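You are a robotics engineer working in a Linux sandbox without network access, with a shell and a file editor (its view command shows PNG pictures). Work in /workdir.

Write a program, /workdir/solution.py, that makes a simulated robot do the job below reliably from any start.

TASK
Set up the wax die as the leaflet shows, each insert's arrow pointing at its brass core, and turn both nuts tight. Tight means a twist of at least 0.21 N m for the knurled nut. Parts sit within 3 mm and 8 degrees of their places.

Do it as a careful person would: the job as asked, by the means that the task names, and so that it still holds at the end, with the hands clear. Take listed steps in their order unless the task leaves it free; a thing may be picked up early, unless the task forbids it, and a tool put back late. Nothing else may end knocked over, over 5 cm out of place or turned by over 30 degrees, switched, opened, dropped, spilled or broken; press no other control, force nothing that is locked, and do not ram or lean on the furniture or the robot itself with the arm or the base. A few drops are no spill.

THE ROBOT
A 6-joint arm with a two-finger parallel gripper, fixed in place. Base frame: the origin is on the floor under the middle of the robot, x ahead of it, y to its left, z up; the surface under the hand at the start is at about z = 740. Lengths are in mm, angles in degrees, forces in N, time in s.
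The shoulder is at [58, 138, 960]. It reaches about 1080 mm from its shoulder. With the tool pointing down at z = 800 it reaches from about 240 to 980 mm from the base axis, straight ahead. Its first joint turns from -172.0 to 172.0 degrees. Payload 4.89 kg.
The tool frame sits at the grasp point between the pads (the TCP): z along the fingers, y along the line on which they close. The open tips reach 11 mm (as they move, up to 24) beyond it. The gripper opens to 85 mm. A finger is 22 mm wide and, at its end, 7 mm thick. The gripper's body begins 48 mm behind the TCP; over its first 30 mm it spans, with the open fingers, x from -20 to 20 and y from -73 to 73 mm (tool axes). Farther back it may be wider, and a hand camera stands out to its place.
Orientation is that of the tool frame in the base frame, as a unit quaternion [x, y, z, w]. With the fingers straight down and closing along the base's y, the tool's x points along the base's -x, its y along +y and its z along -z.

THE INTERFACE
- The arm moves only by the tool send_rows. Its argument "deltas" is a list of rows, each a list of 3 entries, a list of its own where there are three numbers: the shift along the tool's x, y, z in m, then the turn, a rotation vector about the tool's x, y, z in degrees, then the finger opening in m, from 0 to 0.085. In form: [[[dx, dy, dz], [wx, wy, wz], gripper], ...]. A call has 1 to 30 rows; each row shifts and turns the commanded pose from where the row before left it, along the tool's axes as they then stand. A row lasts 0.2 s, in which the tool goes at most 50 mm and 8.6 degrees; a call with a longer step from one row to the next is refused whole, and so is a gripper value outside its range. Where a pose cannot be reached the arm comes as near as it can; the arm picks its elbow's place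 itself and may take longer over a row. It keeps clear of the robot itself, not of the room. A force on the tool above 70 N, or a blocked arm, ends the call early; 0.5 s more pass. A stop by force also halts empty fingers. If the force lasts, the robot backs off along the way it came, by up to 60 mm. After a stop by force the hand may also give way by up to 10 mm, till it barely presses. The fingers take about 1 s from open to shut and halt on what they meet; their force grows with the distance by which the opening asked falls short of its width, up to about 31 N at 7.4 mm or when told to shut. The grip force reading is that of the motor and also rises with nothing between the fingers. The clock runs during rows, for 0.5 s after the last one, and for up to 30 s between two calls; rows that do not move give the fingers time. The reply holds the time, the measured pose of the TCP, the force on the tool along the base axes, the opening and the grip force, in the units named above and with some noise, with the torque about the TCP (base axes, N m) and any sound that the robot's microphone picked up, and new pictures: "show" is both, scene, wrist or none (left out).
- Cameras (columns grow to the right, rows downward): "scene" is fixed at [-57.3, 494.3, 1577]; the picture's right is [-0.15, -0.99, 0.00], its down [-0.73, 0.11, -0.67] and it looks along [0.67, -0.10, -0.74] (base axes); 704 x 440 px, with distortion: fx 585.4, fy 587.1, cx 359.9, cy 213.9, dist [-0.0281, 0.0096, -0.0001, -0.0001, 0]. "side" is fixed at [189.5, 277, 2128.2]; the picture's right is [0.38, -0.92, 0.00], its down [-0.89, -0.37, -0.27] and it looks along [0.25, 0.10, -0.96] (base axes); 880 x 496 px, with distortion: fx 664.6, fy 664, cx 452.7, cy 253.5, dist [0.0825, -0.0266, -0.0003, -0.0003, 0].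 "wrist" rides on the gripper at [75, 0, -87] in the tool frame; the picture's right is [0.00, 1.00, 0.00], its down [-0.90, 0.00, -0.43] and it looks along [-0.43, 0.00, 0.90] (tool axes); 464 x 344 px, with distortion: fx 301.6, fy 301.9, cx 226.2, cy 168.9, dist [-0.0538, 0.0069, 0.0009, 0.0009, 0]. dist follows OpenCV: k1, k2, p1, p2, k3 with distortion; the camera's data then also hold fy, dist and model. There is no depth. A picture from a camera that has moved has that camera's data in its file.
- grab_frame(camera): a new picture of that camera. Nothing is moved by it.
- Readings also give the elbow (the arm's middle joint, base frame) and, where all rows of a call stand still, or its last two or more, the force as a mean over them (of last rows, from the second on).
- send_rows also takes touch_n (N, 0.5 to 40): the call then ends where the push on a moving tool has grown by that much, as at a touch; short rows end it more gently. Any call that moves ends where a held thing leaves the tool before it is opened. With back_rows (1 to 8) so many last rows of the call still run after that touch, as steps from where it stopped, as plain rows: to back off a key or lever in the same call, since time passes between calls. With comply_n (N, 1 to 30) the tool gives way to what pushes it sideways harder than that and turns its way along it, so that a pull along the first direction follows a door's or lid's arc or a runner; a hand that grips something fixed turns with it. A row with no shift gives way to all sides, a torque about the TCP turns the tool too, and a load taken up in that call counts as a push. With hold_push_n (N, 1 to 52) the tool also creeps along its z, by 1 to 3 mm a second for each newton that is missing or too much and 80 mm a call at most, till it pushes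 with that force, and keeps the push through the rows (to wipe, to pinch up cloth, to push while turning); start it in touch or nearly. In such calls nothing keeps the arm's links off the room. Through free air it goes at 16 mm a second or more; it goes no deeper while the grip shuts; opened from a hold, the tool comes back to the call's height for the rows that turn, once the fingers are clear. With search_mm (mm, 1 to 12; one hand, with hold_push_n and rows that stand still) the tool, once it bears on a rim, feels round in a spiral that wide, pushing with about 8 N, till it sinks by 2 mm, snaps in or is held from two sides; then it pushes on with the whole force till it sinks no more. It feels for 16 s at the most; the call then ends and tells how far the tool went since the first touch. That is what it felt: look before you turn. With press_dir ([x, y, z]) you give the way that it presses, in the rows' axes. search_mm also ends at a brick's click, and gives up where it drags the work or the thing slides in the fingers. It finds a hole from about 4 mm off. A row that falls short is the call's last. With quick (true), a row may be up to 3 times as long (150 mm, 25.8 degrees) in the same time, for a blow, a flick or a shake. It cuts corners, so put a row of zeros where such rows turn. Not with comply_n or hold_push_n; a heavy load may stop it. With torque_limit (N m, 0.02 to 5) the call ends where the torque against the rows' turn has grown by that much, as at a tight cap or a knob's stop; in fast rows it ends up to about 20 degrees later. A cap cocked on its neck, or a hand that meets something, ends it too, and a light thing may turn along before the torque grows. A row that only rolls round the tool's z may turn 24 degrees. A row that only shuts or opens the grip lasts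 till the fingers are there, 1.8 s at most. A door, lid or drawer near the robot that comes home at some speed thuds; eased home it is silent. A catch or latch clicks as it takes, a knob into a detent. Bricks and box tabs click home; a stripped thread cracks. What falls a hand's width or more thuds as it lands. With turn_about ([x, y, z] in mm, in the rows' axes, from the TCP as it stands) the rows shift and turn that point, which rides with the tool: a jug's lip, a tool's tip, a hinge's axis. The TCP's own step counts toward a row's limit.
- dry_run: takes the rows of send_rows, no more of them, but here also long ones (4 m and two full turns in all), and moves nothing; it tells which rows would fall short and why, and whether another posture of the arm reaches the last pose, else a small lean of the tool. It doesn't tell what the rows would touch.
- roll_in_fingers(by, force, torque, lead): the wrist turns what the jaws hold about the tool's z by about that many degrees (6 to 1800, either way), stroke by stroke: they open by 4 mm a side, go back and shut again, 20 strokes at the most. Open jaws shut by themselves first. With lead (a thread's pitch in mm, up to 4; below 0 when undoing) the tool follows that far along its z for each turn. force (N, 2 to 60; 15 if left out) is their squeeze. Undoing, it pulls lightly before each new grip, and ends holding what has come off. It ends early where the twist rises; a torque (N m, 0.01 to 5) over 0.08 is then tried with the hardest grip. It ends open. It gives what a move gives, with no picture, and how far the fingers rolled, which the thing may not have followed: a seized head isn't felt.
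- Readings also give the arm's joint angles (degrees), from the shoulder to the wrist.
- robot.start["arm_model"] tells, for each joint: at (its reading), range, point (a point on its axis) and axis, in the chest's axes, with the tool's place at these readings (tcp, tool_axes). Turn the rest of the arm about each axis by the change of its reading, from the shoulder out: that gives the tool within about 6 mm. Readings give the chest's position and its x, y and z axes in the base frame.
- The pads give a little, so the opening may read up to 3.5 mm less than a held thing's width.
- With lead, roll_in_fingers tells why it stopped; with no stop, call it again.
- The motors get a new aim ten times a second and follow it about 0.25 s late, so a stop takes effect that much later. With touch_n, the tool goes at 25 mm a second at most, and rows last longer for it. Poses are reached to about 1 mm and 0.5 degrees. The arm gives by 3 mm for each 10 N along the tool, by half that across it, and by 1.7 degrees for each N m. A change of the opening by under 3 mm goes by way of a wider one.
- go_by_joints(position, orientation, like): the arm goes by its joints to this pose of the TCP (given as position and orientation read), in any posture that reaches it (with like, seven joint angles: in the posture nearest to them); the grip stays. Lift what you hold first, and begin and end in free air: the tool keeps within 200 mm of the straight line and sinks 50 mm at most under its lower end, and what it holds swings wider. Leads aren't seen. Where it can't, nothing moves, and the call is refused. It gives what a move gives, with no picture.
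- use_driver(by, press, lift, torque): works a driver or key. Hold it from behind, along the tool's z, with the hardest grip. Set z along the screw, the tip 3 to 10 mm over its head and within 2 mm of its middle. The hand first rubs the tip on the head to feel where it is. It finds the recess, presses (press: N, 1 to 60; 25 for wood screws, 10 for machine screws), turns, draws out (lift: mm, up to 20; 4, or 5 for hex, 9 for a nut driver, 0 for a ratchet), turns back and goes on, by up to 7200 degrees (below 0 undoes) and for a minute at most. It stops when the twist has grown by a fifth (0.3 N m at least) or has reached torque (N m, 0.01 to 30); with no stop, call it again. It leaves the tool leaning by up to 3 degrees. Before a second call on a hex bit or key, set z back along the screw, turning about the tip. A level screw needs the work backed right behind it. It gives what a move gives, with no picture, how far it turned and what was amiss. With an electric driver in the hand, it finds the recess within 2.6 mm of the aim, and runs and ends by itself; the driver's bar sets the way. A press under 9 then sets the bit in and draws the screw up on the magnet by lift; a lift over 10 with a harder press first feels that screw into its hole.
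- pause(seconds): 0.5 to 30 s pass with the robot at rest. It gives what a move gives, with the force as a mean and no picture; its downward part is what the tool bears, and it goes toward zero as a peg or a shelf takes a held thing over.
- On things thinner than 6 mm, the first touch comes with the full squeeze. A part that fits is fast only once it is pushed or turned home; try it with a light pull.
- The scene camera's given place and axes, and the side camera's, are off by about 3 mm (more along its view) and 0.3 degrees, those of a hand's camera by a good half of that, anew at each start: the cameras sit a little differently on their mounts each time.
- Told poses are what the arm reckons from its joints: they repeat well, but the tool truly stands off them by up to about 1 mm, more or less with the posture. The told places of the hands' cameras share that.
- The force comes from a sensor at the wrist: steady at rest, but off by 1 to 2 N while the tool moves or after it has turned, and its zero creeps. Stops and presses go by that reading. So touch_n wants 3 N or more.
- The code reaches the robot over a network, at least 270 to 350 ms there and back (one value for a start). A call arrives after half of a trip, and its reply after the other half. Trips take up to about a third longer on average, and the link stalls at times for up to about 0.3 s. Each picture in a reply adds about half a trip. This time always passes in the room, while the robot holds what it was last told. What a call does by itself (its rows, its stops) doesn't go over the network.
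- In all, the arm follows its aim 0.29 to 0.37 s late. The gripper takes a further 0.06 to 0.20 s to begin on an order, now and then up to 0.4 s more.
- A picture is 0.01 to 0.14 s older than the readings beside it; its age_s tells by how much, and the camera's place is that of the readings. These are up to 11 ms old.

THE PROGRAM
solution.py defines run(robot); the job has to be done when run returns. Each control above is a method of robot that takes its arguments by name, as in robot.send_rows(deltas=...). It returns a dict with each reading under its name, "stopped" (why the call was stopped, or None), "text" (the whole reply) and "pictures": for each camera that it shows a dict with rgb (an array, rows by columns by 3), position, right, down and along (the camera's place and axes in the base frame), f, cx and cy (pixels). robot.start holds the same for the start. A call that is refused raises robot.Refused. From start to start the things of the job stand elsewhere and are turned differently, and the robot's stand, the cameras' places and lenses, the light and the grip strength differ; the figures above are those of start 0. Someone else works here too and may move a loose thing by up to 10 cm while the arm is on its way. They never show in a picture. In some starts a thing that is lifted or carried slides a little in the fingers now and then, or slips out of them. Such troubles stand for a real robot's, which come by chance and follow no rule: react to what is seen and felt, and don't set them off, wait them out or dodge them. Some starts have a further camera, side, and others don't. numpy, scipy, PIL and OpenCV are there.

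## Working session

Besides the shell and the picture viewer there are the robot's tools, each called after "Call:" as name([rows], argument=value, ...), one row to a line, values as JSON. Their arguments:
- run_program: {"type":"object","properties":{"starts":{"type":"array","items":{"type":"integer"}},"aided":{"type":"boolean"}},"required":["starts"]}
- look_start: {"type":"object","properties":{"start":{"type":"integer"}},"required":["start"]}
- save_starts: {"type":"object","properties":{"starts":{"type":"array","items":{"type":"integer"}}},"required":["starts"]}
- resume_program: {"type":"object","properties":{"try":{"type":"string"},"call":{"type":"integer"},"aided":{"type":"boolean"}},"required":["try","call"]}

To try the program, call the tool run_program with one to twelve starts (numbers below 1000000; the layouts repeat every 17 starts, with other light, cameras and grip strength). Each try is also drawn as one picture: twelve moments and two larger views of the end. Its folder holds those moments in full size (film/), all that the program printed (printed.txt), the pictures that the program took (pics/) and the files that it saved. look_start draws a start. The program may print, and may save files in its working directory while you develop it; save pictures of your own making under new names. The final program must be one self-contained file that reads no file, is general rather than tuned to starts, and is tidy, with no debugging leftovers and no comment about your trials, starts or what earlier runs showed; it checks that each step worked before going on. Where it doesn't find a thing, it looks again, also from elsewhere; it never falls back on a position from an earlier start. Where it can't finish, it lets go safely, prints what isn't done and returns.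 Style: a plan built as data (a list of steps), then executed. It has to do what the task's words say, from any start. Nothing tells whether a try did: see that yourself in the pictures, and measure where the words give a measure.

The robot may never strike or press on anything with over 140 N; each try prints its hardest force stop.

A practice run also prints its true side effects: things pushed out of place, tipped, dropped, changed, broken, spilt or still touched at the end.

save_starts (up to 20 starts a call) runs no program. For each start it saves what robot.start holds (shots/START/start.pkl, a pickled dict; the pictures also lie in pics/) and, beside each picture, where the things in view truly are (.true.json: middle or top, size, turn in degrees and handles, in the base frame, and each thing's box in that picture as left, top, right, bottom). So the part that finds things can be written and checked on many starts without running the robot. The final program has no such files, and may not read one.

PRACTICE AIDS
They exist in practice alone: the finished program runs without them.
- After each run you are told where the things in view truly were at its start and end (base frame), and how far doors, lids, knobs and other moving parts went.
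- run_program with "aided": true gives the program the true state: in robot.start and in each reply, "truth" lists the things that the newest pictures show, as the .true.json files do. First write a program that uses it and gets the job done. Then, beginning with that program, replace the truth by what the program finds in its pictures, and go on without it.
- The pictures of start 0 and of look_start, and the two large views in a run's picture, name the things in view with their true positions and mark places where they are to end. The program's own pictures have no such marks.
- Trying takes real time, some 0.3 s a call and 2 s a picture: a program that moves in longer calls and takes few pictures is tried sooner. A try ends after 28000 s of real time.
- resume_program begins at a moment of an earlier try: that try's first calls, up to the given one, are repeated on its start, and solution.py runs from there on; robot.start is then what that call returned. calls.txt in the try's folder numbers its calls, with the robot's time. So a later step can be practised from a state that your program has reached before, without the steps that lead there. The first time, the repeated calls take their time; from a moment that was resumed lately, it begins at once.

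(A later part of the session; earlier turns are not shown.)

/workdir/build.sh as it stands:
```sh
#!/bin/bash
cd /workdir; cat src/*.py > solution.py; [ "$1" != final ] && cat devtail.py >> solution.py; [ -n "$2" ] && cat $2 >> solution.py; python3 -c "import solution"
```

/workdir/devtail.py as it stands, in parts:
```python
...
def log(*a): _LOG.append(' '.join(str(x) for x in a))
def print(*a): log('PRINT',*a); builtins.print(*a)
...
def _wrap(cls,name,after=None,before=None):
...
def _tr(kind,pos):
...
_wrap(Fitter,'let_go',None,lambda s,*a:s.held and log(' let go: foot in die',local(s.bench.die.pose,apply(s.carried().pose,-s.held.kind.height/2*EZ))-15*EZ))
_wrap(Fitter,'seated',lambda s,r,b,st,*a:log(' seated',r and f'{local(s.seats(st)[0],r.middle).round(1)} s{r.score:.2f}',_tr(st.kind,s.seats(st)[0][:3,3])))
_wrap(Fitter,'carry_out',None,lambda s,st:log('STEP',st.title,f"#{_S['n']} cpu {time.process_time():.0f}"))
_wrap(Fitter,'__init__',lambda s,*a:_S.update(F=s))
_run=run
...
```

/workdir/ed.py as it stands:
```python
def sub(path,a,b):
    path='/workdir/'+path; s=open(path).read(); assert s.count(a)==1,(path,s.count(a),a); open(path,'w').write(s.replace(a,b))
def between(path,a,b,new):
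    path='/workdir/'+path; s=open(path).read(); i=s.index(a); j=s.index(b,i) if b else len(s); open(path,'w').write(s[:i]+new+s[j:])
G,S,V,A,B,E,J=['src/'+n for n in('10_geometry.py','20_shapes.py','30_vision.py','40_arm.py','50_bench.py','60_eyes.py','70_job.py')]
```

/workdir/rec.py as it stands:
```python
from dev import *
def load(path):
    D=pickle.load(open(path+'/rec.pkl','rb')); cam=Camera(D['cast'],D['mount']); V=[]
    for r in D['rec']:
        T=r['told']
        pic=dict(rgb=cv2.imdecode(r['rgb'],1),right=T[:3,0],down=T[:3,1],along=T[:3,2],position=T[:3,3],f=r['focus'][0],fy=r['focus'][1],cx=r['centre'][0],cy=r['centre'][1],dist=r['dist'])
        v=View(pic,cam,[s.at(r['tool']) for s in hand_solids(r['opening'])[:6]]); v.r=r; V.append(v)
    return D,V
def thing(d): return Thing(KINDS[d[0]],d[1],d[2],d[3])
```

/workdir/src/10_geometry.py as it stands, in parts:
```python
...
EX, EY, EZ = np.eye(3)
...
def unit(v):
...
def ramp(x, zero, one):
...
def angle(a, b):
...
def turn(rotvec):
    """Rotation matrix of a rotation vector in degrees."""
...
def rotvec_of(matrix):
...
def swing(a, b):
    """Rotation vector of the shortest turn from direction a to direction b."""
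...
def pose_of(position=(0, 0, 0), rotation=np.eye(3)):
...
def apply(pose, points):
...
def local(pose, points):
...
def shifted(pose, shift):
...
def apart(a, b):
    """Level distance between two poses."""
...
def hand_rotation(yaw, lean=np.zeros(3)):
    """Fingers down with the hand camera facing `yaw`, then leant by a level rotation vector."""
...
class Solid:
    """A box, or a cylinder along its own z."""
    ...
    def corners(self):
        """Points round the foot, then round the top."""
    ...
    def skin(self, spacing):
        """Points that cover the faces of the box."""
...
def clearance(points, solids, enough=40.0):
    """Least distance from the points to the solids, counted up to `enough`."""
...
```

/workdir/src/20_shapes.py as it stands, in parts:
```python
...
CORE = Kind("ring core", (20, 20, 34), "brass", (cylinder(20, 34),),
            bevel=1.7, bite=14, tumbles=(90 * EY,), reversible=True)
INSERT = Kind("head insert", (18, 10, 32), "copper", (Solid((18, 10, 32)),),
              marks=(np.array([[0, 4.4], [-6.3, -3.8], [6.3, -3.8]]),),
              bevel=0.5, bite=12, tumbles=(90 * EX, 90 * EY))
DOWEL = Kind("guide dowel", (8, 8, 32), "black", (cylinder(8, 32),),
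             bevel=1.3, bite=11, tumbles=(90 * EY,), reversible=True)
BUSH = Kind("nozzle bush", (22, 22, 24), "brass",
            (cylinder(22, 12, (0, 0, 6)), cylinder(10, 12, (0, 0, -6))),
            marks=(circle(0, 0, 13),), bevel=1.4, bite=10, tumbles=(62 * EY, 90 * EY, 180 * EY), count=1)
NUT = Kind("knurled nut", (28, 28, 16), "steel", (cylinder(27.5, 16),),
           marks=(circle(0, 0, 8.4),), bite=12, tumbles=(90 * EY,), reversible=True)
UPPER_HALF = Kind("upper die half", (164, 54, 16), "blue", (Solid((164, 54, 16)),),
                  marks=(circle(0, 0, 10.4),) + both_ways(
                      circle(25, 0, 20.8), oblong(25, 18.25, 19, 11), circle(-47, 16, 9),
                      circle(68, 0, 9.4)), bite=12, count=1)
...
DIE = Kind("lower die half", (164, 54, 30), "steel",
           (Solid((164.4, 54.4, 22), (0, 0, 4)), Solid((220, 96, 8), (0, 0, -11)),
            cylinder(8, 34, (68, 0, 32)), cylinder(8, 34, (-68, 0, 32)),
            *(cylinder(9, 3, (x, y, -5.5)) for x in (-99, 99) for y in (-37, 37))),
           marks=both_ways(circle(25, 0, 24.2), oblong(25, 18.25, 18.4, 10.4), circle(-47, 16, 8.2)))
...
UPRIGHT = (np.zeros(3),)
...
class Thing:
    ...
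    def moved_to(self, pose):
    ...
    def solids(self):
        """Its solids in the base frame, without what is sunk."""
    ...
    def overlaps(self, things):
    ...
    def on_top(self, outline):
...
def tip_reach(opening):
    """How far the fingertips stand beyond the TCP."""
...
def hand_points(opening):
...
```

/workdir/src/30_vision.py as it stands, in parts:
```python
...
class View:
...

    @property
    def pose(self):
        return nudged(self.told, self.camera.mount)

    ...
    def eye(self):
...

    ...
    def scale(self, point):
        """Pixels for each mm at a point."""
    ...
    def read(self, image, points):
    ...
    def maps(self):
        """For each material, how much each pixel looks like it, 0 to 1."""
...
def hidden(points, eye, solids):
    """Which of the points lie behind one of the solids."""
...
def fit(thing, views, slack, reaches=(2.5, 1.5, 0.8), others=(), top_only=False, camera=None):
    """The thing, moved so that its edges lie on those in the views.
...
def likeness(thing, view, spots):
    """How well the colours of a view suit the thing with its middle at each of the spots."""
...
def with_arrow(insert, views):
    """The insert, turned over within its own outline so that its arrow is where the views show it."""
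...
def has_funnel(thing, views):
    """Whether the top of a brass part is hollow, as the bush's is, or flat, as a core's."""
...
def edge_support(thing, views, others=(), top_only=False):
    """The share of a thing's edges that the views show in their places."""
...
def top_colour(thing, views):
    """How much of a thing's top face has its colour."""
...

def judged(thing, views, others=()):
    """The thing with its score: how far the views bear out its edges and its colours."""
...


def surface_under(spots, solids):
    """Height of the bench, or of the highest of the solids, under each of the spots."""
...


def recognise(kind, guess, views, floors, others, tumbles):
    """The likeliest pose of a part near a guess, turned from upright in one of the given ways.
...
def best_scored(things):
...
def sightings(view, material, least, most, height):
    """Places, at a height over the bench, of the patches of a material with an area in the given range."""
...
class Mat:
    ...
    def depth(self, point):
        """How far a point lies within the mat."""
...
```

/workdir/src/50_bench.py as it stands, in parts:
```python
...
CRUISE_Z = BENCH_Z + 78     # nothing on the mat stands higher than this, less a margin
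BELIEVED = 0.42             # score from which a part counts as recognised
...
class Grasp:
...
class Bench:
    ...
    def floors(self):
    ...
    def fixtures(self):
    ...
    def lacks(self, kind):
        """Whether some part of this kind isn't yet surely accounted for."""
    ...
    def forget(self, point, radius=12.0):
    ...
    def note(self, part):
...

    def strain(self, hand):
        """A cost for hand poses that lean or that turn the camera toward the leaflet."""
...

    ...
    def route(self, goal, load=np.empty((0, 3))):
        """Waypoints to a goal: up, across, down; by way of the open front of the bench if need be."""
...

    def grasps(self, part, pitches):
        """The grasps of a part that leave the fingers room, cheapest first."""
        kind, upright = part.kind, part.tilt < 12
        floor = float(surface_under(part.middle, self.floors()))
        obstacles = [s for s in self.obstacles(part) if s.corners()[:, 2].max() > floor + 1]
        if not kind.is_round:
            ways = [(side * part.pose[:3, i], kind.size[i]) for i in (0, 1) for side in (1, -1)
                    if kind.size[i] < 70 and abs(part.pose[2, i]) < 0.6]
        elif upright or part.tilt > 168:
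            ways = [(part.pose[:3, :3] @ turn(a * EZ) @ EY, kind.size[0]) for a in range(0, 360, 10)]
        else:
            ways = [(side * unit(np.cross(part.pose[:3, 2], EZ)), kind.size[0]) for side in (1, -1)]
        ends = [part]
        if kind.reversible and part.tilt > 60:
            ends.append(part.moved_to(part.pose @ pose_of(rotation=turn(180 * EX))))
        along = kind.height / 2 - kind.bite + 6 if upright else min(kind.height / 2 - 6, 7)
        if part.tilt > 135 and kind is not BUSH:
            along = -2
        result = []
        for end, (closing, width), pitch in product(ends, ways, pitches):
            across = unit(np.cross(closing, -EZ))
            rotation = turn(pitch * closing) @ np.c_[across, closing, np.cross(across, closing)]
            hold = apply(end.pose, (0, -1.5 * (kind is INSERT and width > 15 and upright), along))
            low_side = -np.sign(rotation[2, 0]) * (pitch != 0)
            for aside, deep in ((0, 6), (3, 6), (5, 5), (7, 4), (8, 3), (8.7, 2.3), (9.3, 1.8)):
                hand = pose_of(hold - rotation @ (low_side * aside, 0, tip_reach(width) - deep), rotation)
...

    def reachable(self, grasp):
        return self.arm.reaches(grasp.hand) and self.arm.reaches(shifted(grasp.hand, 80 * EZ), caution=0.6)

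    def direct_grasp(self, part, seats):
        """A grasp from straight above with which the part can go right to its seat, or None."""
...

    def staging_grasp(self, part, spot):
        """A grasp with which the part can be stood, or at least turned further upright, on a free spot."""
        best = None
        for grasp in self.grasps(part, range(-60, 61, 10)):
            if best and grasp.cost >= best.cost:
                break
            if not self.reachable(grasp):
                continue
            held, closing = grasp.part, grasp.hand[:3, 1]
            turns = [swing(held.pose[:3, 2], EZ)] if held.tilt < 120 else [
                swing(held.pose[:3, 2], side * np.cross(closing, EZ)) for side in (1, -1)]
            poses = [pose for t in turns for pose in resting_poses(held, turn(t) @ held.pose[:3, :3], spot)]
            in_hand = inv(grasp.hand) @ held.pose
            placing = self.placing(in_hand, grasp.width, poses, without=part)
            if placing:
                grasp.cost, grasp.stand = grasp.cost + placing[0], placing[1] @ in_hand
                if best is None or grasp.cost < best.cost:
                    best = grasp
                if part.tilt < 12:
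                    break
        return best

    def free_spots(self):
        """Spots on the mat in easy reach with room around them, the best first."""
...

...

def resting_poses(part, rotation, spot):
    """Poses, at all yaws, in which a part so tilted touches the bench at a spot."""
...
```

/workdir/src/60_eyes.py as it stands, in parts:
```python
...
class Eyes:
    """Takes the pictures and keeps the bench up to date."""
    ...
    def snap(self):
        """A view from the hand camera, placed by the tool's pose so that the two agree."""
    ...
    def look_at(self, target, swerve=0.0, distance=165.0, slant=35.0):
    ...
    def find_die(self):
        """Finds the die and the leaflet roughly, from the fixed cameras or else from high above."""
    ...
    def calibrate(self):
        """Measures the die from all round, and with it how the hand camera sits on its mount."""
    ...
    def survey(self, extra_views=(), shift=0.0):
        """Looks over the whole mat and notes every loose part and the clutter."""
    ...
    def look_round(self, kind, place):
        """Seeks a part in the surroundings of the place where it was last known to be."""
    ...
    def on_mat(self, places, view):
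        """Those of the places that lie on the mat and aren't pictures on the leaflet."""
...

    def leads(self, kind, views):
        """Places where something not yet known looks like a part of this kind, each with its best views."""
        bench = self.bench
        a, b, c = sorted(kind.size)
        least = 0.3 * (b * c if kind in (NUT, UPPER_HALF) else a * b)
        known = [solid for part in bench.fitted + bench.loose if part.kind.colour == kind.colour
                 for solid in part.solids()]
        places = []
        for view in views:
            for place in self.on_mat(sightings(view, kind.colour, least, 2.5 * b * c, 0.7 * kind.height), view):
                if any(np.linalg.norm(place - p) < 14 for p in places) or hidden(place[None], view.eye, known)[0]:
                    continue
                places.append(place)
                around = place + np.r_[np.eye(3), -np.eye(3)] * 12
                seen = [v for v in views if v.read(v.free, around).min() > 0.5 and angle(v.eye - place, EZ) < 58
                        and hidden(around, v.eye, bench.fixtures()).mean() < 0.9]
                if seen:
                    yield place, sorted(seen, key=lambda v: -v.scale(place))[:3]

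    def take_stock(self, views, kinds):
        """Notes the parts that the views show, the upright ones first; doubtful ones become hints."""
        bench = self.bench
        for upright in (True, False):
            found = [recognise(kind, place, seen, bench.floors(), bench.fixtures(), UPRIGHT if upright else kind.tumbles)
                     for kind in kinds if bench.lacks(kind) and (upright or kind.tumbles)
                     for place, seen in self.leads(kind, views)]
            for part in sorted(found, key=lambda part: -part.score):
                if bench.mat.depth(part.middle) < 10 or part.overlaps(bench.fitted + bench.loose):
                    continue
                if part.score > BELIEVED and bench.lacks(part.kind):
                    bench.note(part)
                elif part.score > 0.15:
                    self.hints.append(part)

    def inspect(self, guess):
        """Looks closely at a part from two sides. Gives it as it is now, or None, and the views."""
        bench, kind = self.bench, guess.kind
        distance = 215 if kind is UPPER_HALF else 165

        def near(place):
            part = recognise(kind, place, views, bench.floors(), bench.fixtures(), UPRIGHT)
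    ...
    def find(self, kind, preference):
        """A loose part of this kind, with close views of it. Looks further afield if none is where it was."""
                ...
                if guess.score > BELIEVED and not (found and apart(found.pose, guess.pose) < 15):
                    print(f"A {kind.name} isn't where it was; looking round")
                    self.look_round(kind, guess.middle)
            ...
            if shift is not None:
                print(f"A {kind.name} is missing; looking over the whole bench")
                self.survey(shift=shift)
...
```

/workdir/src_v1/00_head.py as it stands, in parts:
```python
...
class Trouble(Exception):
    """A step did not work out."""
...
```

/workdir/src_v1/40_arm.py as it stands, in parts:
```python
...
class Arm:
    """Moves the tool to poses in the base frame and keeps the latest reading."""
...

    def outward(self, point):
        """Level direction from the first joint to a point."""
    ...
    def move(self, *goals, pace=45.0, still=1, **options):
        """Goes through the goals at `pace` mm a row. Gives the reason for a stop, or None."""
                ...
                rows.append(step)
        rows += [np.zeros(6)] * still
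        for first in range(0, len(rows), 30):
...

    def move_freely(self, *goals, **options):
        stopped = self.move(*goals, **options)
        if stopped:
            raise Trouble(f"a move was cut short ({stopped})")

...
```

```bash
cd /workdir && cp -r src src_v2 && python3 - <<'E'
from ed import *
between(V,'def judged(thing','def surface_under','''def judged(thing, views, others):
    """The thing with its score: how far the views bear out its edges and colours, and whether it has room."""
    edges = np.array([edge_support(thing, [view], others) for view in views])
    colours = np.array([likeness(thing, view, thing.middle[None])[0] for view in views])
    score = np.mean(np.sqrt(edges) * colours) + np.clip(0.4 * (edges.mean() - 0.68), -0.05, 0.1)
    score *= ramp(clearance(np.vstack([solid.corners() for solid in thing.solids()]), others), -4, -1.5)
    if thing.kind in (CORE, BUSH) and thing.tilt < 30 and has_funnel(thing, views) != (thing.kind is BUSH):
        score *= 0.45
    return Thing(thing.kind, thing.pose, thing.sunk, float(score))


''')
sub(E,'''    def take_stock(self, views, kinds):''','''    def take_stock(self, views, kinds):''')
between(E,'    def leads(self','    def inspect','''    def leads(self, kind, views):
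        """Distinct places where something not yet known looks like a part of this kind."""
        a, b, c = sorted(kind.size)
        least = 0.3 * (b * c if kind in (NUT, UPPER_HALF) else a * b)
        known = [solid for part in self.bench.fitted + self.bench.loose if part.kind.colour == kind.colour
                 for solid in part.solids()]
        places = []
        for view in views:
            for place in self.on_mat(sightings(view, kind.colour, least, 2.5 * b * c, 0.7 * kind.height), view):
                if all(np.linalg.norm(place - p) > 14 for p in places) and not hidden(place[None], view.eye, known)[0]:
                    places.append(place)
        return places

    def nooks(self):
        """Places all over the die and the block, against which a part may not stand out."""
        pattern = np.array(list(product(range(-110, 111, 44), (-44, 0, 44))))
        return [place for thing in (self.bench.die, self.bench.block) if thing for place in thing.on_top(pattern)]

    def sighted(self, kind, place, views, tumbles):
        """What the best views of a place make of a part there."""
        bench = self.bench
        around = place + np.r_[np.eye(3), -np.eye(3)] * 12
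        seen = [view for view in views if view.read(view.free, around).min() > 0.5
                and angle(view.eye - place, EZ) < 58 and hidden(around, view.eye, bench.fixtures()).mean() < 0.9]
        if not (seen and tumbles):
            return Thing(kind, pose_of(place))
        seen = sorted(seen, key=lambda view: -view.scale(place))[:3]
        return recognise(kind, place, seen, bench.floors(), bench.fixtures(), tumbles)

    def take_stock(self, views, kinds):
        """Notes the parts that the views show, the plainest first; doubtful ones become hints."""
        bench = self.bench
        for in_the_open, upright in product((True, False), repeat=2):
            found = [self.sighted(kind, place, views, UPRIGHT if upright else kind.tumbles)
                     for kind in kinds if bench.lacks(kind)
                     for place in (self.leads(kind, views) if in_the_open else self.nooks())]
            for part in sorted(found, key=lambda part: -part.score):
                if bench.mat.depth(part.middle) < 10 or part.overlaps(bench.fitted + bench.loose):
                    continue
                if part.score > BELIEVED and bench.lacks(part.kind):
                    bench.note(part)
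                elif part.score > 0.15:
                    self.hints.append(part)

''')
sub(E,'''print(f"A {kind.name} isn't where it was; looking round")''','''print(f"The {kind.name} isn't where it was; looking round")''')
sub(E,'''print(f"A {kind.name} is missing; looking over the whole bench")''','''print(f"No {kind.name} in sight; looking over the whole bench")''')

between(B,'    def grasps(self','    def reachable','''    def grasps(self, part, pitches):
        """The grasps of a part that leave the fingers room, cheapest first."""
        floor = float(surface_under(part.middle, self.floors()))
        obstacles = [s for s in self.obstacles(part) if s.corners()[:, 2].max() > floor + 1]
        result = []
        for (end, hold, closing, width, penalty), pitch in product(pinches(part), pitches):
            across = unit(np.cross(closing, -EZ))
            rotation = turn(pitch * closing) @ np.c_[across, closing, np.cross(across, closing)]
            low_side = -np.sign(rotation[2, 0]) * (pitch != 0)
            for aside, deep in ((0, 6), (3, 6), (5, 5), (7, 4), (8, 3), (8.7, 2.3), (9.3, 1.8)):
                hand = pose_of(hold - rotation @ (low_side * aside, 0, tip_reach(width) - deep), rotation)
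                gap = apply(hand, hand_points(width))[:, 2].min() - floor
                if gap > 0.6:
                    break
            else:
                continue
            for spare in (12, 6):
                points = apply(hand, np.vstack([hand_points(width), hand_points(width + spare)]))
                room = clearance(points, obstacles, 7)
                if room > 1.2:
                    cost = self.strain(hand) + (7 - room) ** 2 / 3 + (12 - spare) / 4 + aside / 4 + penalty
                    result.append(Grasp(hand, end, width, width + spare, gap, cost))
        return sorted(result, key=lambda grasp: grasp.cost)

''')
between(B,'    def staging_grasp','    def free_spots','''    def staging_grasp(self, part, spot):
        """A grasp with which the part can be stood on a free spot, or else at least be laid down there."""
        best = None
        for grasp in self.grasps(part, range(-60, 61, 10)):
            if best and (grasp.cost >= best.cost or part.tilt < 12):
                break
            if not self.reachable(grasp):
                continue
            held, in_hand = grasp.part, inv(grasp.hand) @ grasp.part.pose
            axis, across = held.pose[:3, 2], np.cross(grasp.hand[:3, 1], EZ)
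            aims = [EZ] if held.tilt < 135 else [across, -across]
            for aims, penalty in ((aims, 0), ([axis], 40)):
                poses = [pose for aim in aims for pose in resting_poses(held, swing(axis, aim), spot)]
                placing = self.placing(in_hand, grasp.width, poses, without=part)
                if placing:
                    grasp.cost, grasp.stand = grasp.cost + placing[0] + penalty, placing[1] @ in_hand
                    best = grasp if best is None or grasp.cost < best.cost else best
                    break
        return best

''')
between(B,'def resting_poses',None,'''def pinches(part):
    """The ways to pinch a part: (part as it will be held, point held, closing direction, width, cost)."""
    kind, axis = part.kind, part.pose[:3, 2]
    upright, on_end = part.tilt < 12, not 12 <= part.tilt <= 168
    if not kind.is_round:
        ways = [(part.pose[:3, i], kind.size[i]) for i in (0, 1) if kind.size[i] < 70 and abs(part.pose[2, i]) < 0.6]
    elif on_end:
        ways = [(part.pose[:3, :3] @ turn(yaw * EZ) @ EY, kind.size[0]) for yaw in range(0, 180, 10)]
    else:
        ways = [(unit(np.cross(axis, EZ)), kind.size[0])]
    ends = [part]
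    if kind.reversible and part.tilt > 60:
        ends.append(part.moved_to(part.pose @ pose_of(rotation=turn(180 * EX))))
    if upright:
        heights = [(kind.height / 2 - kind.bite + 6, 0), (kind.height / 2 - 0.5, 12)]
    else:
        heights = [(-2 if part.tilt > 135 and kind is not BUSH else min(kind.height / 2 - 6, 7), 0)]
    result = []
    for end, (closing, width), side, (height, cost) in product(ends, ways, (1, -1), heights):
        off_core = -1.5 if kind is INSERT and width > 15 and upright else 0
        result.append((end, apply(end.pose, (0, off_core, height)), side * closing, width, cost))
    if abs(axis[2]) < 0.2:
        result += [(part, part.middle, side * axis, kind.height, 0) for side in (1, -1)]
    return result


def resting_poses(part, righting, spot):
    """Poses, at all yaws, in which a part turned by a rotation vector touches the bench at a spot."""
    rotation = turn(righting) @ part.pose[:3, :3]
    position = spot - part.moved_to(pose_of(rotation=rotation)).lowest() * EZ
    return [pose_of(position, turn(yaw * EZ) @ rotation) for yaw in range(0, 360, 20)]
''')
between(A,'''        rows += [np.zeros(6)] * still''','    def move_freely','''        return self.send(rows + [np.zeros(6)] * still, **options)

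    def send(self, rows, **options):
        for first in range(0, len(rows), 30):
            deltas = [[(row[:3] / 1000).tolist(), row[3:].tolist(), self.opening / 1000]
                      for row in rows[first:first + 30]]
            self.reading = self.robot.send_rows(deltas=deltas, **options)
            if self.reading["stopped"]:
                break
        return self.reading["stopped"]

    def roll(self, degrees):
        """Turns the tool a little about its own z; gives the twist that the wrist then reads at rest."""
        self.send([np.r_[0, 0, 0, degrees * EZ]] + [np.zeros(6)] * 2)
        return -np.dot(self.reading["ft_torque"], self.pose[:3, 2])

''')
between(A,'''    @property
    def force''','    def outward','')
E
cat > src/70_job.py <<'E'


# ---------------------------------------------------------------- handling the parts

TIGHT = 0.21                # N m
WELL_TIGHT = 0.3
THREAD_PITCH = 1.25


@dataclass(frozen=True)
class Seat:
    """Where a part belongs. Heights count from the face of the lower die half."""
    kind: Kind
    place: tuple            # along and across the die
    mouth: float            # height at which the part's foot begins to engage
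    foot: float             # height of its foot when it is home
    sunk: float = 0.0       # length of it that is then hidden
    thread: float = 0.0     # length of the last stretch, over which it has to be screwed
    yaws: tuple = tuple(range(0, 360, 10))


class Fitter:
    """Carries out the steps of the plan."""

    def __init__(self, robot):
        self.robot = robot
        self.arm = Arm(robot)
        self.eyes = Eyes(robot, self.arm)
        self.held = None    # the part in the hand, posed in the tool frame
        self.grasp = None   # how it was taken

    @property
    def bench(self):
        return self.eyes.bench

    def homes(self, seat):
        """The poses in which a part sits properly in its seat."""
        die = self.bench.die.pose
        if seat.kind is BUSH:
            half = next(part for part in self.bench.fitted if part.kind is UPPER_HALF)
            die = shifted(die, (half.middle - die[:3, 3]) * (1, 1, 0))
        middle = (*seat.place, DIE.height / 2 + seat.foot + seat.kind.height / 2)
        return [die @ pose_of(middle, turn(yaw * EZ)) for yaw in seat.yaws]

    def carried(self):
        return self.held.moved_to(self.arm.pose @ self.held.pose)

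    def hand_over(self, pose, height):
        """The hand pose that holds the part some way above a pose."""
        return shifted(pose, height * EZ) @ inv(self.held.pose)

    def has_hold(self, width):
        return -4.5 < self.arm.reading["opening"] - width < 2.5

    def check_grip(self):
        if not self.has_hold(self.grasp.width):
            raise Trouble(f"the {self.held.kind.name} isn't in the fingers as it should be")

    def carry_to(self, hand):
        load = np.vstack([solid.skin(10) for solid in self.held.solids()])
        self.arm.move_freely(*self.bench.route(hand, load), pace=30, still=2)
        self.check_grip()

    def let_go(self):
        """Opens the fingers a little and takes them straight up, clear of everything on the mat."""
        arm = self.arm
        if arm.opening == 0:
            arm.grip(arm.reading["opening"] + 6, still=4)
        self.held = None
        lowest = apply(arm.pose, hand_points(round(arm.opening)))[:, 2].min()
        if lowest < CRUISE_Z:
            arm.move(shifted(arm.pose, (CRUISE_Z - lowest) * EZ), pace=6, still=0)

    def free_spot(self):
        """A spot on the mat that a fresh look shows to be empty."""
        taken = []
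        for spot in self.bench.free_spots():
            if len(taken) < 8 and all(np.linalg.norm(spot - other) > 70 for other in taken):
                view = self.eyes.look_at(spot, distance=220, slant=20)
                if (view.read(view.maps["mat"], spot + Solid((90, 90, 0)).skin(3)) > 0.3).mean() > 0.985:
                    return spot
                taken.append(spot)
        raise Trouble("there is no free spot on the mat")

    def pick_up(self, grasp, views):
        arm, bench, part = self.arm, self.bench, grasp.part
        top = max(solid.corners()[:, 2].max() for solid in part.solids())
        above = shifted(grasp.hand, (top + 12 - apply(grasp.hand, hand_points(grasp.width))[:, 2].min()) * EZ)
        arm.opening = grasp.opening
        arm.move_freely(*bench.route(shifted(above, 15 * EZ)), still=3)
        view = self.eyes.snap()
        if edge_support(part, [view], bench.fixtures()) < 0.45 * edge_support(part, views, bench.fixtures()):
            raise Trouble(f"the {part.kind.name} has moved")
        arm.move_freely(above, pace=5, still=0, touch_n=6)
        arm.settle(above, 20 * EZ)
        close_to_floor = grasp.gap < 2.5
        if arm.lower(arm.pose[2, 3] - grasp.hand[2, 3] - 4 * close_to_floor, 3, 5):
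            raise Trouble(f"the fingers met something on the way down to the {part.kind.name}")
        if close_to_floor and arm.lower(4 + grasp.gap + 3, 0.5, 3):
            arm.lift(1)
        arm.grip(0, still=4)
        self.held, self.grasp = Thing(part.kind, inv(arm.pose) @ part.pose), grasp
        self.held.pose[1, 3] = 0
        bench.forget(part.middle)
        self.check_grip()
        arm.lift(part.sunk + 6, 4)

    def look_at_held(self):
        """Measures anew how the part hangs between the pads; it may have slid."""
        view, hand, part = self.eyes.snap(), self.arm.pose, self.carried()
        pads = apply(hand, 18 * EZ)
        closing = np.abs(self.held.pose[1, :3]) > 0.7
        slack = np.r_[np.where(closing, 0.25, (0.6, 0.6, 1.2)), np.where(closing, 1.0, 0.3)]

        def trial(sag, aside, tip):
            slide = pose_of(pads - sag * EZ + aside * hand[:3, 0], turn(tip * hand[:3, 1])) @ pose_of(-pads)
            seen = fit(part.moved_to(slide @ part.pose), [view], slack, (2, 1.2, 0.8))
            seen.score = edge_support(seen, [view]) - sag / 60 - abs(aside) / 25 - abs(tip) / 100
            return seen

        sags = range(0, 11, 2)
        best = best_scored(trial(sag, 0, 0) for sag in sags)
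        if best.score < 0.6:
            best = best_scored(trial(*slide) for slide in product(sags, (0, -3, 3), (0, -7, 7, -14, 14)))
        self.held = best.moved_to(inv(hand) @ best.pose)

    def stand(self, pose):
        """Sets the held part down on the mat in the given pose."""
        self.carry_to(self.hand_over(pose, 16))
        self.arm.lower(24, 0.8, 3)
        self.check_grip()
        self.bench.note(Thing(self.held.kind, pose, score=1.0))
        self.let_go()

    def put_aside(self):
        part = self.carried()
        for righting, spot in product((swing(part.pose[:3, 2], EZ), 0 * EZ), self.bench.free_spots()[:5]):
            placing = self.bench.placing(self.held.pose, self.grasp.width, resting_poses(part, righting, spot))
            if placing:
                return self.stand(placing[1] @ self.held.pose)
        raise Trouble("there is no room on the mat")

    def fetch(self, seat):
        """Takes up a part for a seat. One that is awkward to get at, or in the way, first goes to a free spot."""
        bench, homes = self.bench, self.homes(seat)
        for _ in range(6):
            part, views = self.eyes.find(seat.kind, lambda p: (bench.direct_grasp(p, homes) is None) / 4 - p.score)
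            grasp = bench.direct_grasp(part, homes) or bench.staging_grasp(part, self.free_spot())
            for neighbour in list(bench.loose):
                if grasp is None and neighbour is not part and apart(neighbour.pose, part.pose) < 70:
                    neighbour, views = self.eyes.inspect(neighbour)
                    grasp = neighbour and bench.staging_grasp(neighbour, self.free_spot())
            if grasp is None:
                raise Trouble(f"the {seat.kind.name} can't be gripped where it is")
            self.pick_up(grasp, views)
            if grasp.stand is None:
                return
            self.stand(grasp.stand)
        raise Trouble(f"the {seat.kind.name} won't stand upright")

    def engage(self, seat):
        """Lowers the held part into its seat, or as far as its thread."""
        arm = self.arm
        placing = self.bench.placing(self.held.pose, self.grasp.width, self.homes(seat), least=-1.5)
        if placing is None:
            raise Trouble(f"there is no room for the fingers at the seat of the {seat.kind.name}")
        home, travel = placing[1] @ self.held.pose, seat.mouth - seat.foot

        def proud():
            self.check_grip()
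            return self.carried().middle[2] - home[2, 3] - seat.thread

        for search in (2, 3, 4):
            self.carry_to(self.hand_over(home, travel + 16))
            height = arm.pose[2, 3]
            self.look_at_held()
            arm.settle(self.hand_over(home, travel + 6), apply(self.held.pose, -seat.kind.height / 2 * EZ))
            arm.lower(proud() + 6, 1.0, 6)
            if proud() > 5:
                arm.move(still=10, hold_push_n=9, search_mm=search)
            if proud() < 5:
                return
            arm.lift(height - arm.pose[2, 3], 4)
        raise Trouble(f"the {seat.kind.name} won't go in")

    def run_down(self, degrees):
        """Spins the nut between the fingers down its stud, by an angle or until it bears."""
        arm, self.held = self.arm, None
        while degrees > 20:
            arm.reading = self.robot.roll_in_fingers(by=min(degrees, 1800), force=25, torque=TIGHT, lead=THREAD_PITCH)
            arm.opening = arm.reading["opening"]
            degrees -= max(arm.reading["fingers rolled"], 200)
            if arm.reading["stopped"]:
                return

    def seated(self, seat):
        """The part as a fresh look shows it in its seat, or None."""
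        home = self.homes(seat)[0]
        expected = Thing(seat.kind, home, seat.sunk)
        others = self.bench.die.solids() + [solid for part in self.bench.fitted for solid in part.solids()
                                            if part.kind is not seat.kind or apart(part.pose, home) > 5]
        for swerves in ((-40, 40), (-75, 0, 75)):
            views = [self.eyes.look_at(home[:3, 3], swerve, 190, 28) for swerve in swerves]
            trials = [fit(expected.moved_to(shifted(home, rise * EZ)), views, (1, 1, 4, 1, 1, 2), (4, 3, 2, 1), others)
                      for rise in {0, seat.thread}]
            for trial in trials:
                trial.score = edge_support(trial, views, others) + top_colour(trial, views) / 4
            part = best_scored(trials)
            if seat.kind is INSERT:
                part = with_arrow(part, views)
            error = inv(home) @ part.pose
            error[2, 3] -= np.clip(error[2, 3], 0, seat.thread)
            if part.score > 0.7 and np.linalg.norm(error[:3, 3]) < 2.5 and np.linalg.norm(rotvec_of(error[:3, :3])) < 6:
                return part
            if part.score < 0.5:
                break
        return None

    def recover(self):
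        """Frees the hand after a mishap: sets down what it holds, or looks for what it has lost.

        Tells whether a lost part has been found again.
        """
        if self.held:
            self.arm.move(still=5)
            if self.has_hold(self.grasp.width):
                try:
                    self.put_aside()
                except Trouble as trouble:
                    print(f"While setting it aside, {trouble}")
        lost = self.held and self.carried()
        self.let_go()
        for place in (self.grasp.part.middle, lost.middle) if lost else ():
            self.eyes.look_round(lost.kind, place)
            if not self.bench.lacks(lost.kind):
                return True
        return False

    def get_ready(self):
        self.eyes.find_die()
        self.eyes.survey(self.eyes.calibrate())

    def fit_part(self, seat):
        """Brings a part into its seat and sees that it is there."""
        setbacks = 0
        for _ in range(14):
            try:
                self.fetch(seat)
                self.engage(seat)
                self.run_down(360 * seat.thread / THREAD_PITCH)
                self.let_go()
                setbacks += 1
            except Missing:
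                raise
            except Trouble as trouble:
                print(f"Trying again: {trouble}")
                setbacks += not self.recover()
            part = self.seated(seat)
            if part:
                self.bench.note_fitted(part)
                return
            if setbacks == 2:
                setbacks = 0
                self.eyes.survey()
        raise Trouble(f"the {seat.kind.name} could not be fitted")

    def wrench(self, nut):
        """One stroke on a nut with the hardest grip; gives the highest twist that it bore.

        The wrist's reading drifts as the hand turns, so it is first taken empty at both ends of the stroke.
        """
        arm, stroke, step = self.arm, 72, 3
        place = nut.middle + (NUT.height / 2 - 10 + tip_reach(NUT.size[0])) * EZ
        start, end = (pose_of(place, hand_rotation(self.bench.facing + side * stroke / 2)) for side in (1, -1))
        arm.opening = NUT.size[0] + 10
        if apart(arm.pose, nut.pose) > 3 or arm.pose[2, 3] > place[2] + 10:
            arm.move_freely(*self.bench.route(shifted(end, 25 * EZ)), still=3)
            arm.move_freely(end, pace=3, still=0, touch_n=6)
        empty = []
        for hand in (end, start):
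            arm.move_freely(hand)
            empty.append(np.mean([arm.roll(0) for _ in range(2)]))
        arm.settle(start)
        arm.grip(0, still=4)
        twists, highest = [0.0], 0.0
        for drift in np.linspace(empty[1], empty[0], stroke // step + 1)[1:]:
            if highest >= WELL_TIGHT or not self.has_hold(NUT.size[0]):
                break
            twists.append(arm.roll(step) - drift)
            highest = max(highest, np.mean(twists[-2:]))
        arm.grip(NUT.size[0] + 10, still=4)
        return highest

    def tighten(self, seat):
        """Turns a nut until it is well tight, or until it is tight and the pads can give it no more."""
        home = self.homes(seat)[0]
        nut = min(self.bench.fitted, key=lambda part: apart(part.pose, home))
        twists = []
        for _ in range(14):
            twists.append(self.wrench(nut))
            if twists[-1] >= WELL_TIGHT or sum(twist >= TIGHT for twist in twists) >= 4:
                break
            if twists[-1] < 0.08:
                self.run_down(360)
                nut.pose[2, 3] = max(home[2, 3], nut.middle[2] - THREAD_PITCH)
        self.let_go()
        if max(twists) < TIGHT:
            raise Trouble(f"the nut took only {max(twists):.2f} N m")
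        print(f"Nut tightened to {max(twists):.2f} N m")

    def check_over(self, *seats):
        for seat in seats:
            part = self.seated(seat)
            if part is None or part.middle[2] > self.homes(seat)[0][2, 3] + 2.5:
                raise Trouble(f"a {seat.kind.name} is not seen in its place")

    def withdraw(self):
        """Leaves the hand empty, open and well above the bench."""
        self.recover()
        self.arm.opening = 85.0
        if self.bench:
            rest = apply(self.bench.die.pose, (0, -200, 250))
            self.arm.move_freely(*self.bench.route(pose_of(rest, hand_rotation(self.bench.facing))))


# ---------------------------------------------------------------- the plan

CORE_SEATS = [Seat(CORE, (x, 0), mouth=0, foot=-14, sunk=14) for x in (-25, 25)]
INSERT_SEATS = [Seat(INSERT, (-25, -18.25), mouth=0, foot=-14, sunk=14, yaws=(0,)),
                Seat(INSERT, (25, 18.25), mouth=0, foot=-14, sunk=14, yaws=(180,))]
DOWEL_SEATS = [Seat(DOWEL, place, mouth=0, foot=-14, sunk=14) for place in ((-47, 16), (47, -16))]
HALF_SEAT = Seat(UPPER_HALF, (0, 0), mouth=34, foot=0, yaws=(0, 180))
BUSH_SEAT = Seat(BUSH, (0, 0), mouth=16, foot=4, sunk=12)
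NUT_SEATS = [Seat(NUT, (x, 0), mouth=34, foot=16, thread=7.5) for x in (-68, 68)]

PLAN = [
    ("measure the die and find the parts", Fitter.get_ready),
    ("fit the first ring core", Fitter.fit_part, CORE_SEATS[0]),
    ("fit the second ring core", Fitter.fit_part, CORE_SEATS[1]),
    ("fit the first head insert", Fitter.fit_part, INSERT_SEATS[0]),
    ("fit the second head insert", Fitter.fit_part, INSERT_SEATS[1]),
    ("fit the first guide dowel", Fitter.fit_part, DOWEL_SEATS[0]),
    ("fit the second guide dowel", Fitter.fit_part, DOWEL_SEATS[1]),
    ("fit the upper die half", Fitter.fit_part, HALF_SEAT),
    ("fit the nozzle bush", Fitter.fit_part, BUSH_SEAT),
    ("screw on the first nut", Fitter.fit_part, NUT_SEATS[0]),
    ("screw on the second nut", Fitter.fit_part, NUT_SEATS[1]),
    ("turn the first nut tight", Fitter.tighten, NUT_SEATS[0]),
    ("turn the second nut tight", Fitter.tighten, NUT_SEATS[1]),
    ("check the finished die", Fitter.check_over, HALF_SEAT, BUSH_SEAT, *NUT_SEATS),
]


def run(robot):
    fitter = Fitter(robot)
    for index, (_, action, *seats) in enumerate(PLAN):
        try:
            action(fitter, *seats)
        except (Trouble, robot.Refused) as trouble:
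            print(f"Stopping: {trouble}. Not done: {'; '.join(title for title, *_ in PLAN[index:])}.")
            break
    else:
        print("The wax die is set up and both nuts are tight.")
    try:
        fitter.withdraw()
    except (Trouble, robot.Refused) as trouble:
        print(f"The hand could not be taken away: {trouble}")
E
python3 - <<'E'
from ed import *
sub(B,'''    def strain(self''','''    def note_fitted(self, part):
        self.forget(part.middle)
        self.fitted.append(part)
        if sum(other.kind is part.kind for other in self.fitted) == part.kind.count:
            self.loose = [other for other in self.loose if other.kind is not part.kind]

    def strain(self''')
sub(J,'''                self.run_down(360 * seat.thread / THREAD_PITCH)
''','''                if seat.thread:
                    self.run_down(360 * seat.thread / THREAD_PITCH)
''')
sub(A,'''            raise Trouble(f"a move was cut short ({stopped})")''','''            raise Trouble(f"a move {stopped.split(';')[0]}")''')
d='devtail.py'
between(d,"_wrap(Fitter,'seated'","_wrap(Fitter,'__init__'",'''_wrap(Fitter,'seated',lambda s,r,b,st,*a:log(' seated',r and f'{local(s.homes(st)[0],r.middle).round(1)} s{r.score:.2f}',_tr(st.kind,s.homes(st)[0][:3,3])))
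_wrap(Fitter,'wrench',lambda s,r,b,*a:log(f' wrench {r:.2f}'))
def _step(title,act):
    def f(*a):
        log('STEP',title,f"#{_S.get('n')} cpu {time.process_time():.0f}"); _S['step']=title; return act(*a)
    return f
PLAN=[(t,_step(t,a),*r) for t,a,*r in PLAN]
''')
E
./build.sh; cat > t13.py <<'E'
from t8 import *
for d in sys.argv[1:]:
    D,V=load(d); F,E,B=offline(D,V)
    it=iter(V[7:16]); E.look_at=lambda *a,**k:next(it)
    t=time.time(); E.survey(V[:7])
    tr={(x['name'],tuple(x['centre'])) for v in V[:16] for x in v.r['truth'] or [] if x['name'] in KINDS}
    def ok(p): return any(n==p.kind.name and np.linalg.norm(p.middle-c)<3 for n,c in tr)
    print(d[9:],round(time.time()-t),' '.join(f"{p.kind.name.split()[-1]}{p.score:.2f}" if ok(p) else 'FALSE:'+T(p) for p in B.loose),len(B.loose),'hint',[T(t) for t in sorted(E.hints,key=lambda t:-t.score)][:1],flush=True)
E
export OMP_NUM_THREADS=1 OPENBLAS_NUM_THREADS=1; (python3 t13.py runs/010_start{1,3,4,5,6,7} > /tmp/a &  python3 t13.py runs/010_start{8,9,10,13,15,16} > /tmp/b; wait; cat /tmp/a /tmp/b)
```

```text
start1 115 nut0.97 bush0.94 half0.94 nut0.86 core0.86 dowel0.84 insert0.82 dowel0.79 insert0.68 FALSE:core[547.1 611.  747.5] t100 s0.51 10 hint ['bush[539.8 600.2 752.4] t0 s0.42']
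start3 58 nut0.95 bush0.93 half0.90 nut0.88 insert0.87 dowel0.85 core0.77 dowel0.73 insert0.58 FALSE:core[669.  688.1 748.1] t86 s0.54 10 hint ['nut[480.2 722.9 747.6] t0 s0.38']
start4 56 half0.99 bush0.91 nut0.88 nut0.88 dowel0.87 dowel0.84 insert0.81 core0.81 core0.78 insert0.62 10 hint ['dowel[661.8 739.7 755.8] t0 s0.39']
start5 43 nut0.95 half0.92 dowel0.87 bush0.86 core0.85 nut0.82 core0.79 insert0.77 insert0.71 dowel0.68 10 hint ['dowel[599.6 743.1 756. ] t0 s0.40']
start6 45 nut0.94 nut0.90 half0.89 insert0.85 core0.83 dowel0.81 insert0.79 core0.75 bush0.74 dowel0.64 10 hint ['nut[474.8 813.  747.1] t0 s0.35']
start7 91 half0.94 nut0.92 bush0.84 nut0.81 core0.77 core0.75 insert0.74 insert0.61 dowel0.60 dowel0.67 10 hint ['dowel[556.5 485.8 754.9] t0 s0.38']
start8 51 nut0.93 nut0.90 half0.87 dowel0.87 core0.86 insert0.85 core0.80 insert0.72 dowel0.64 bush0.64 10 hint ['bush[666.3 398.4 752.3] t0 s0.37']
start9 46 nut0.97 half0.97 nut0.88 bush0.88 insert0.85 dowel0.83 dowel0.83 core0.81 core0.73 insert0.63 10 hint ['nut[438.  776.9 747. ] t0 s0.36']
start10 44 half0.95 bush0.92 nut0.91 nut0.81 core0.81 insert0.76 dowel0.76 dowel0.75 insert0.63 FALSE:core[804.4 701.2 749.3] t89 s0.79 10 hint ['dowel[788.4 627.9 755.9] t0 s0.44']
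start13 56 bush0.89 nut0.85 nut0.85 half0.84 core0.82 dowel0.80 dowel0.79 core0.76 insert0.72 insert0.56 10 hint ['nut[440.3 848.1 747. ] t0 s0.37']
start15 50 half0.95 nut0.92 bush0.91 insert0.90 nut0.87 dowel0.83 core0.83 core0.81 dowel0.79 insert0.68 10 hint ['nut[475.1 883.3 747.9] t0 s0.38']
start16 44 nut0.92 nut0.88 dowel0.88 insert0.84 half0.84 core0.83 core0.82 dowel0.82 bush0.80 insert0.63 10 hint ['dowel[741.4 602.8 756. ] t0 s0.42']
```

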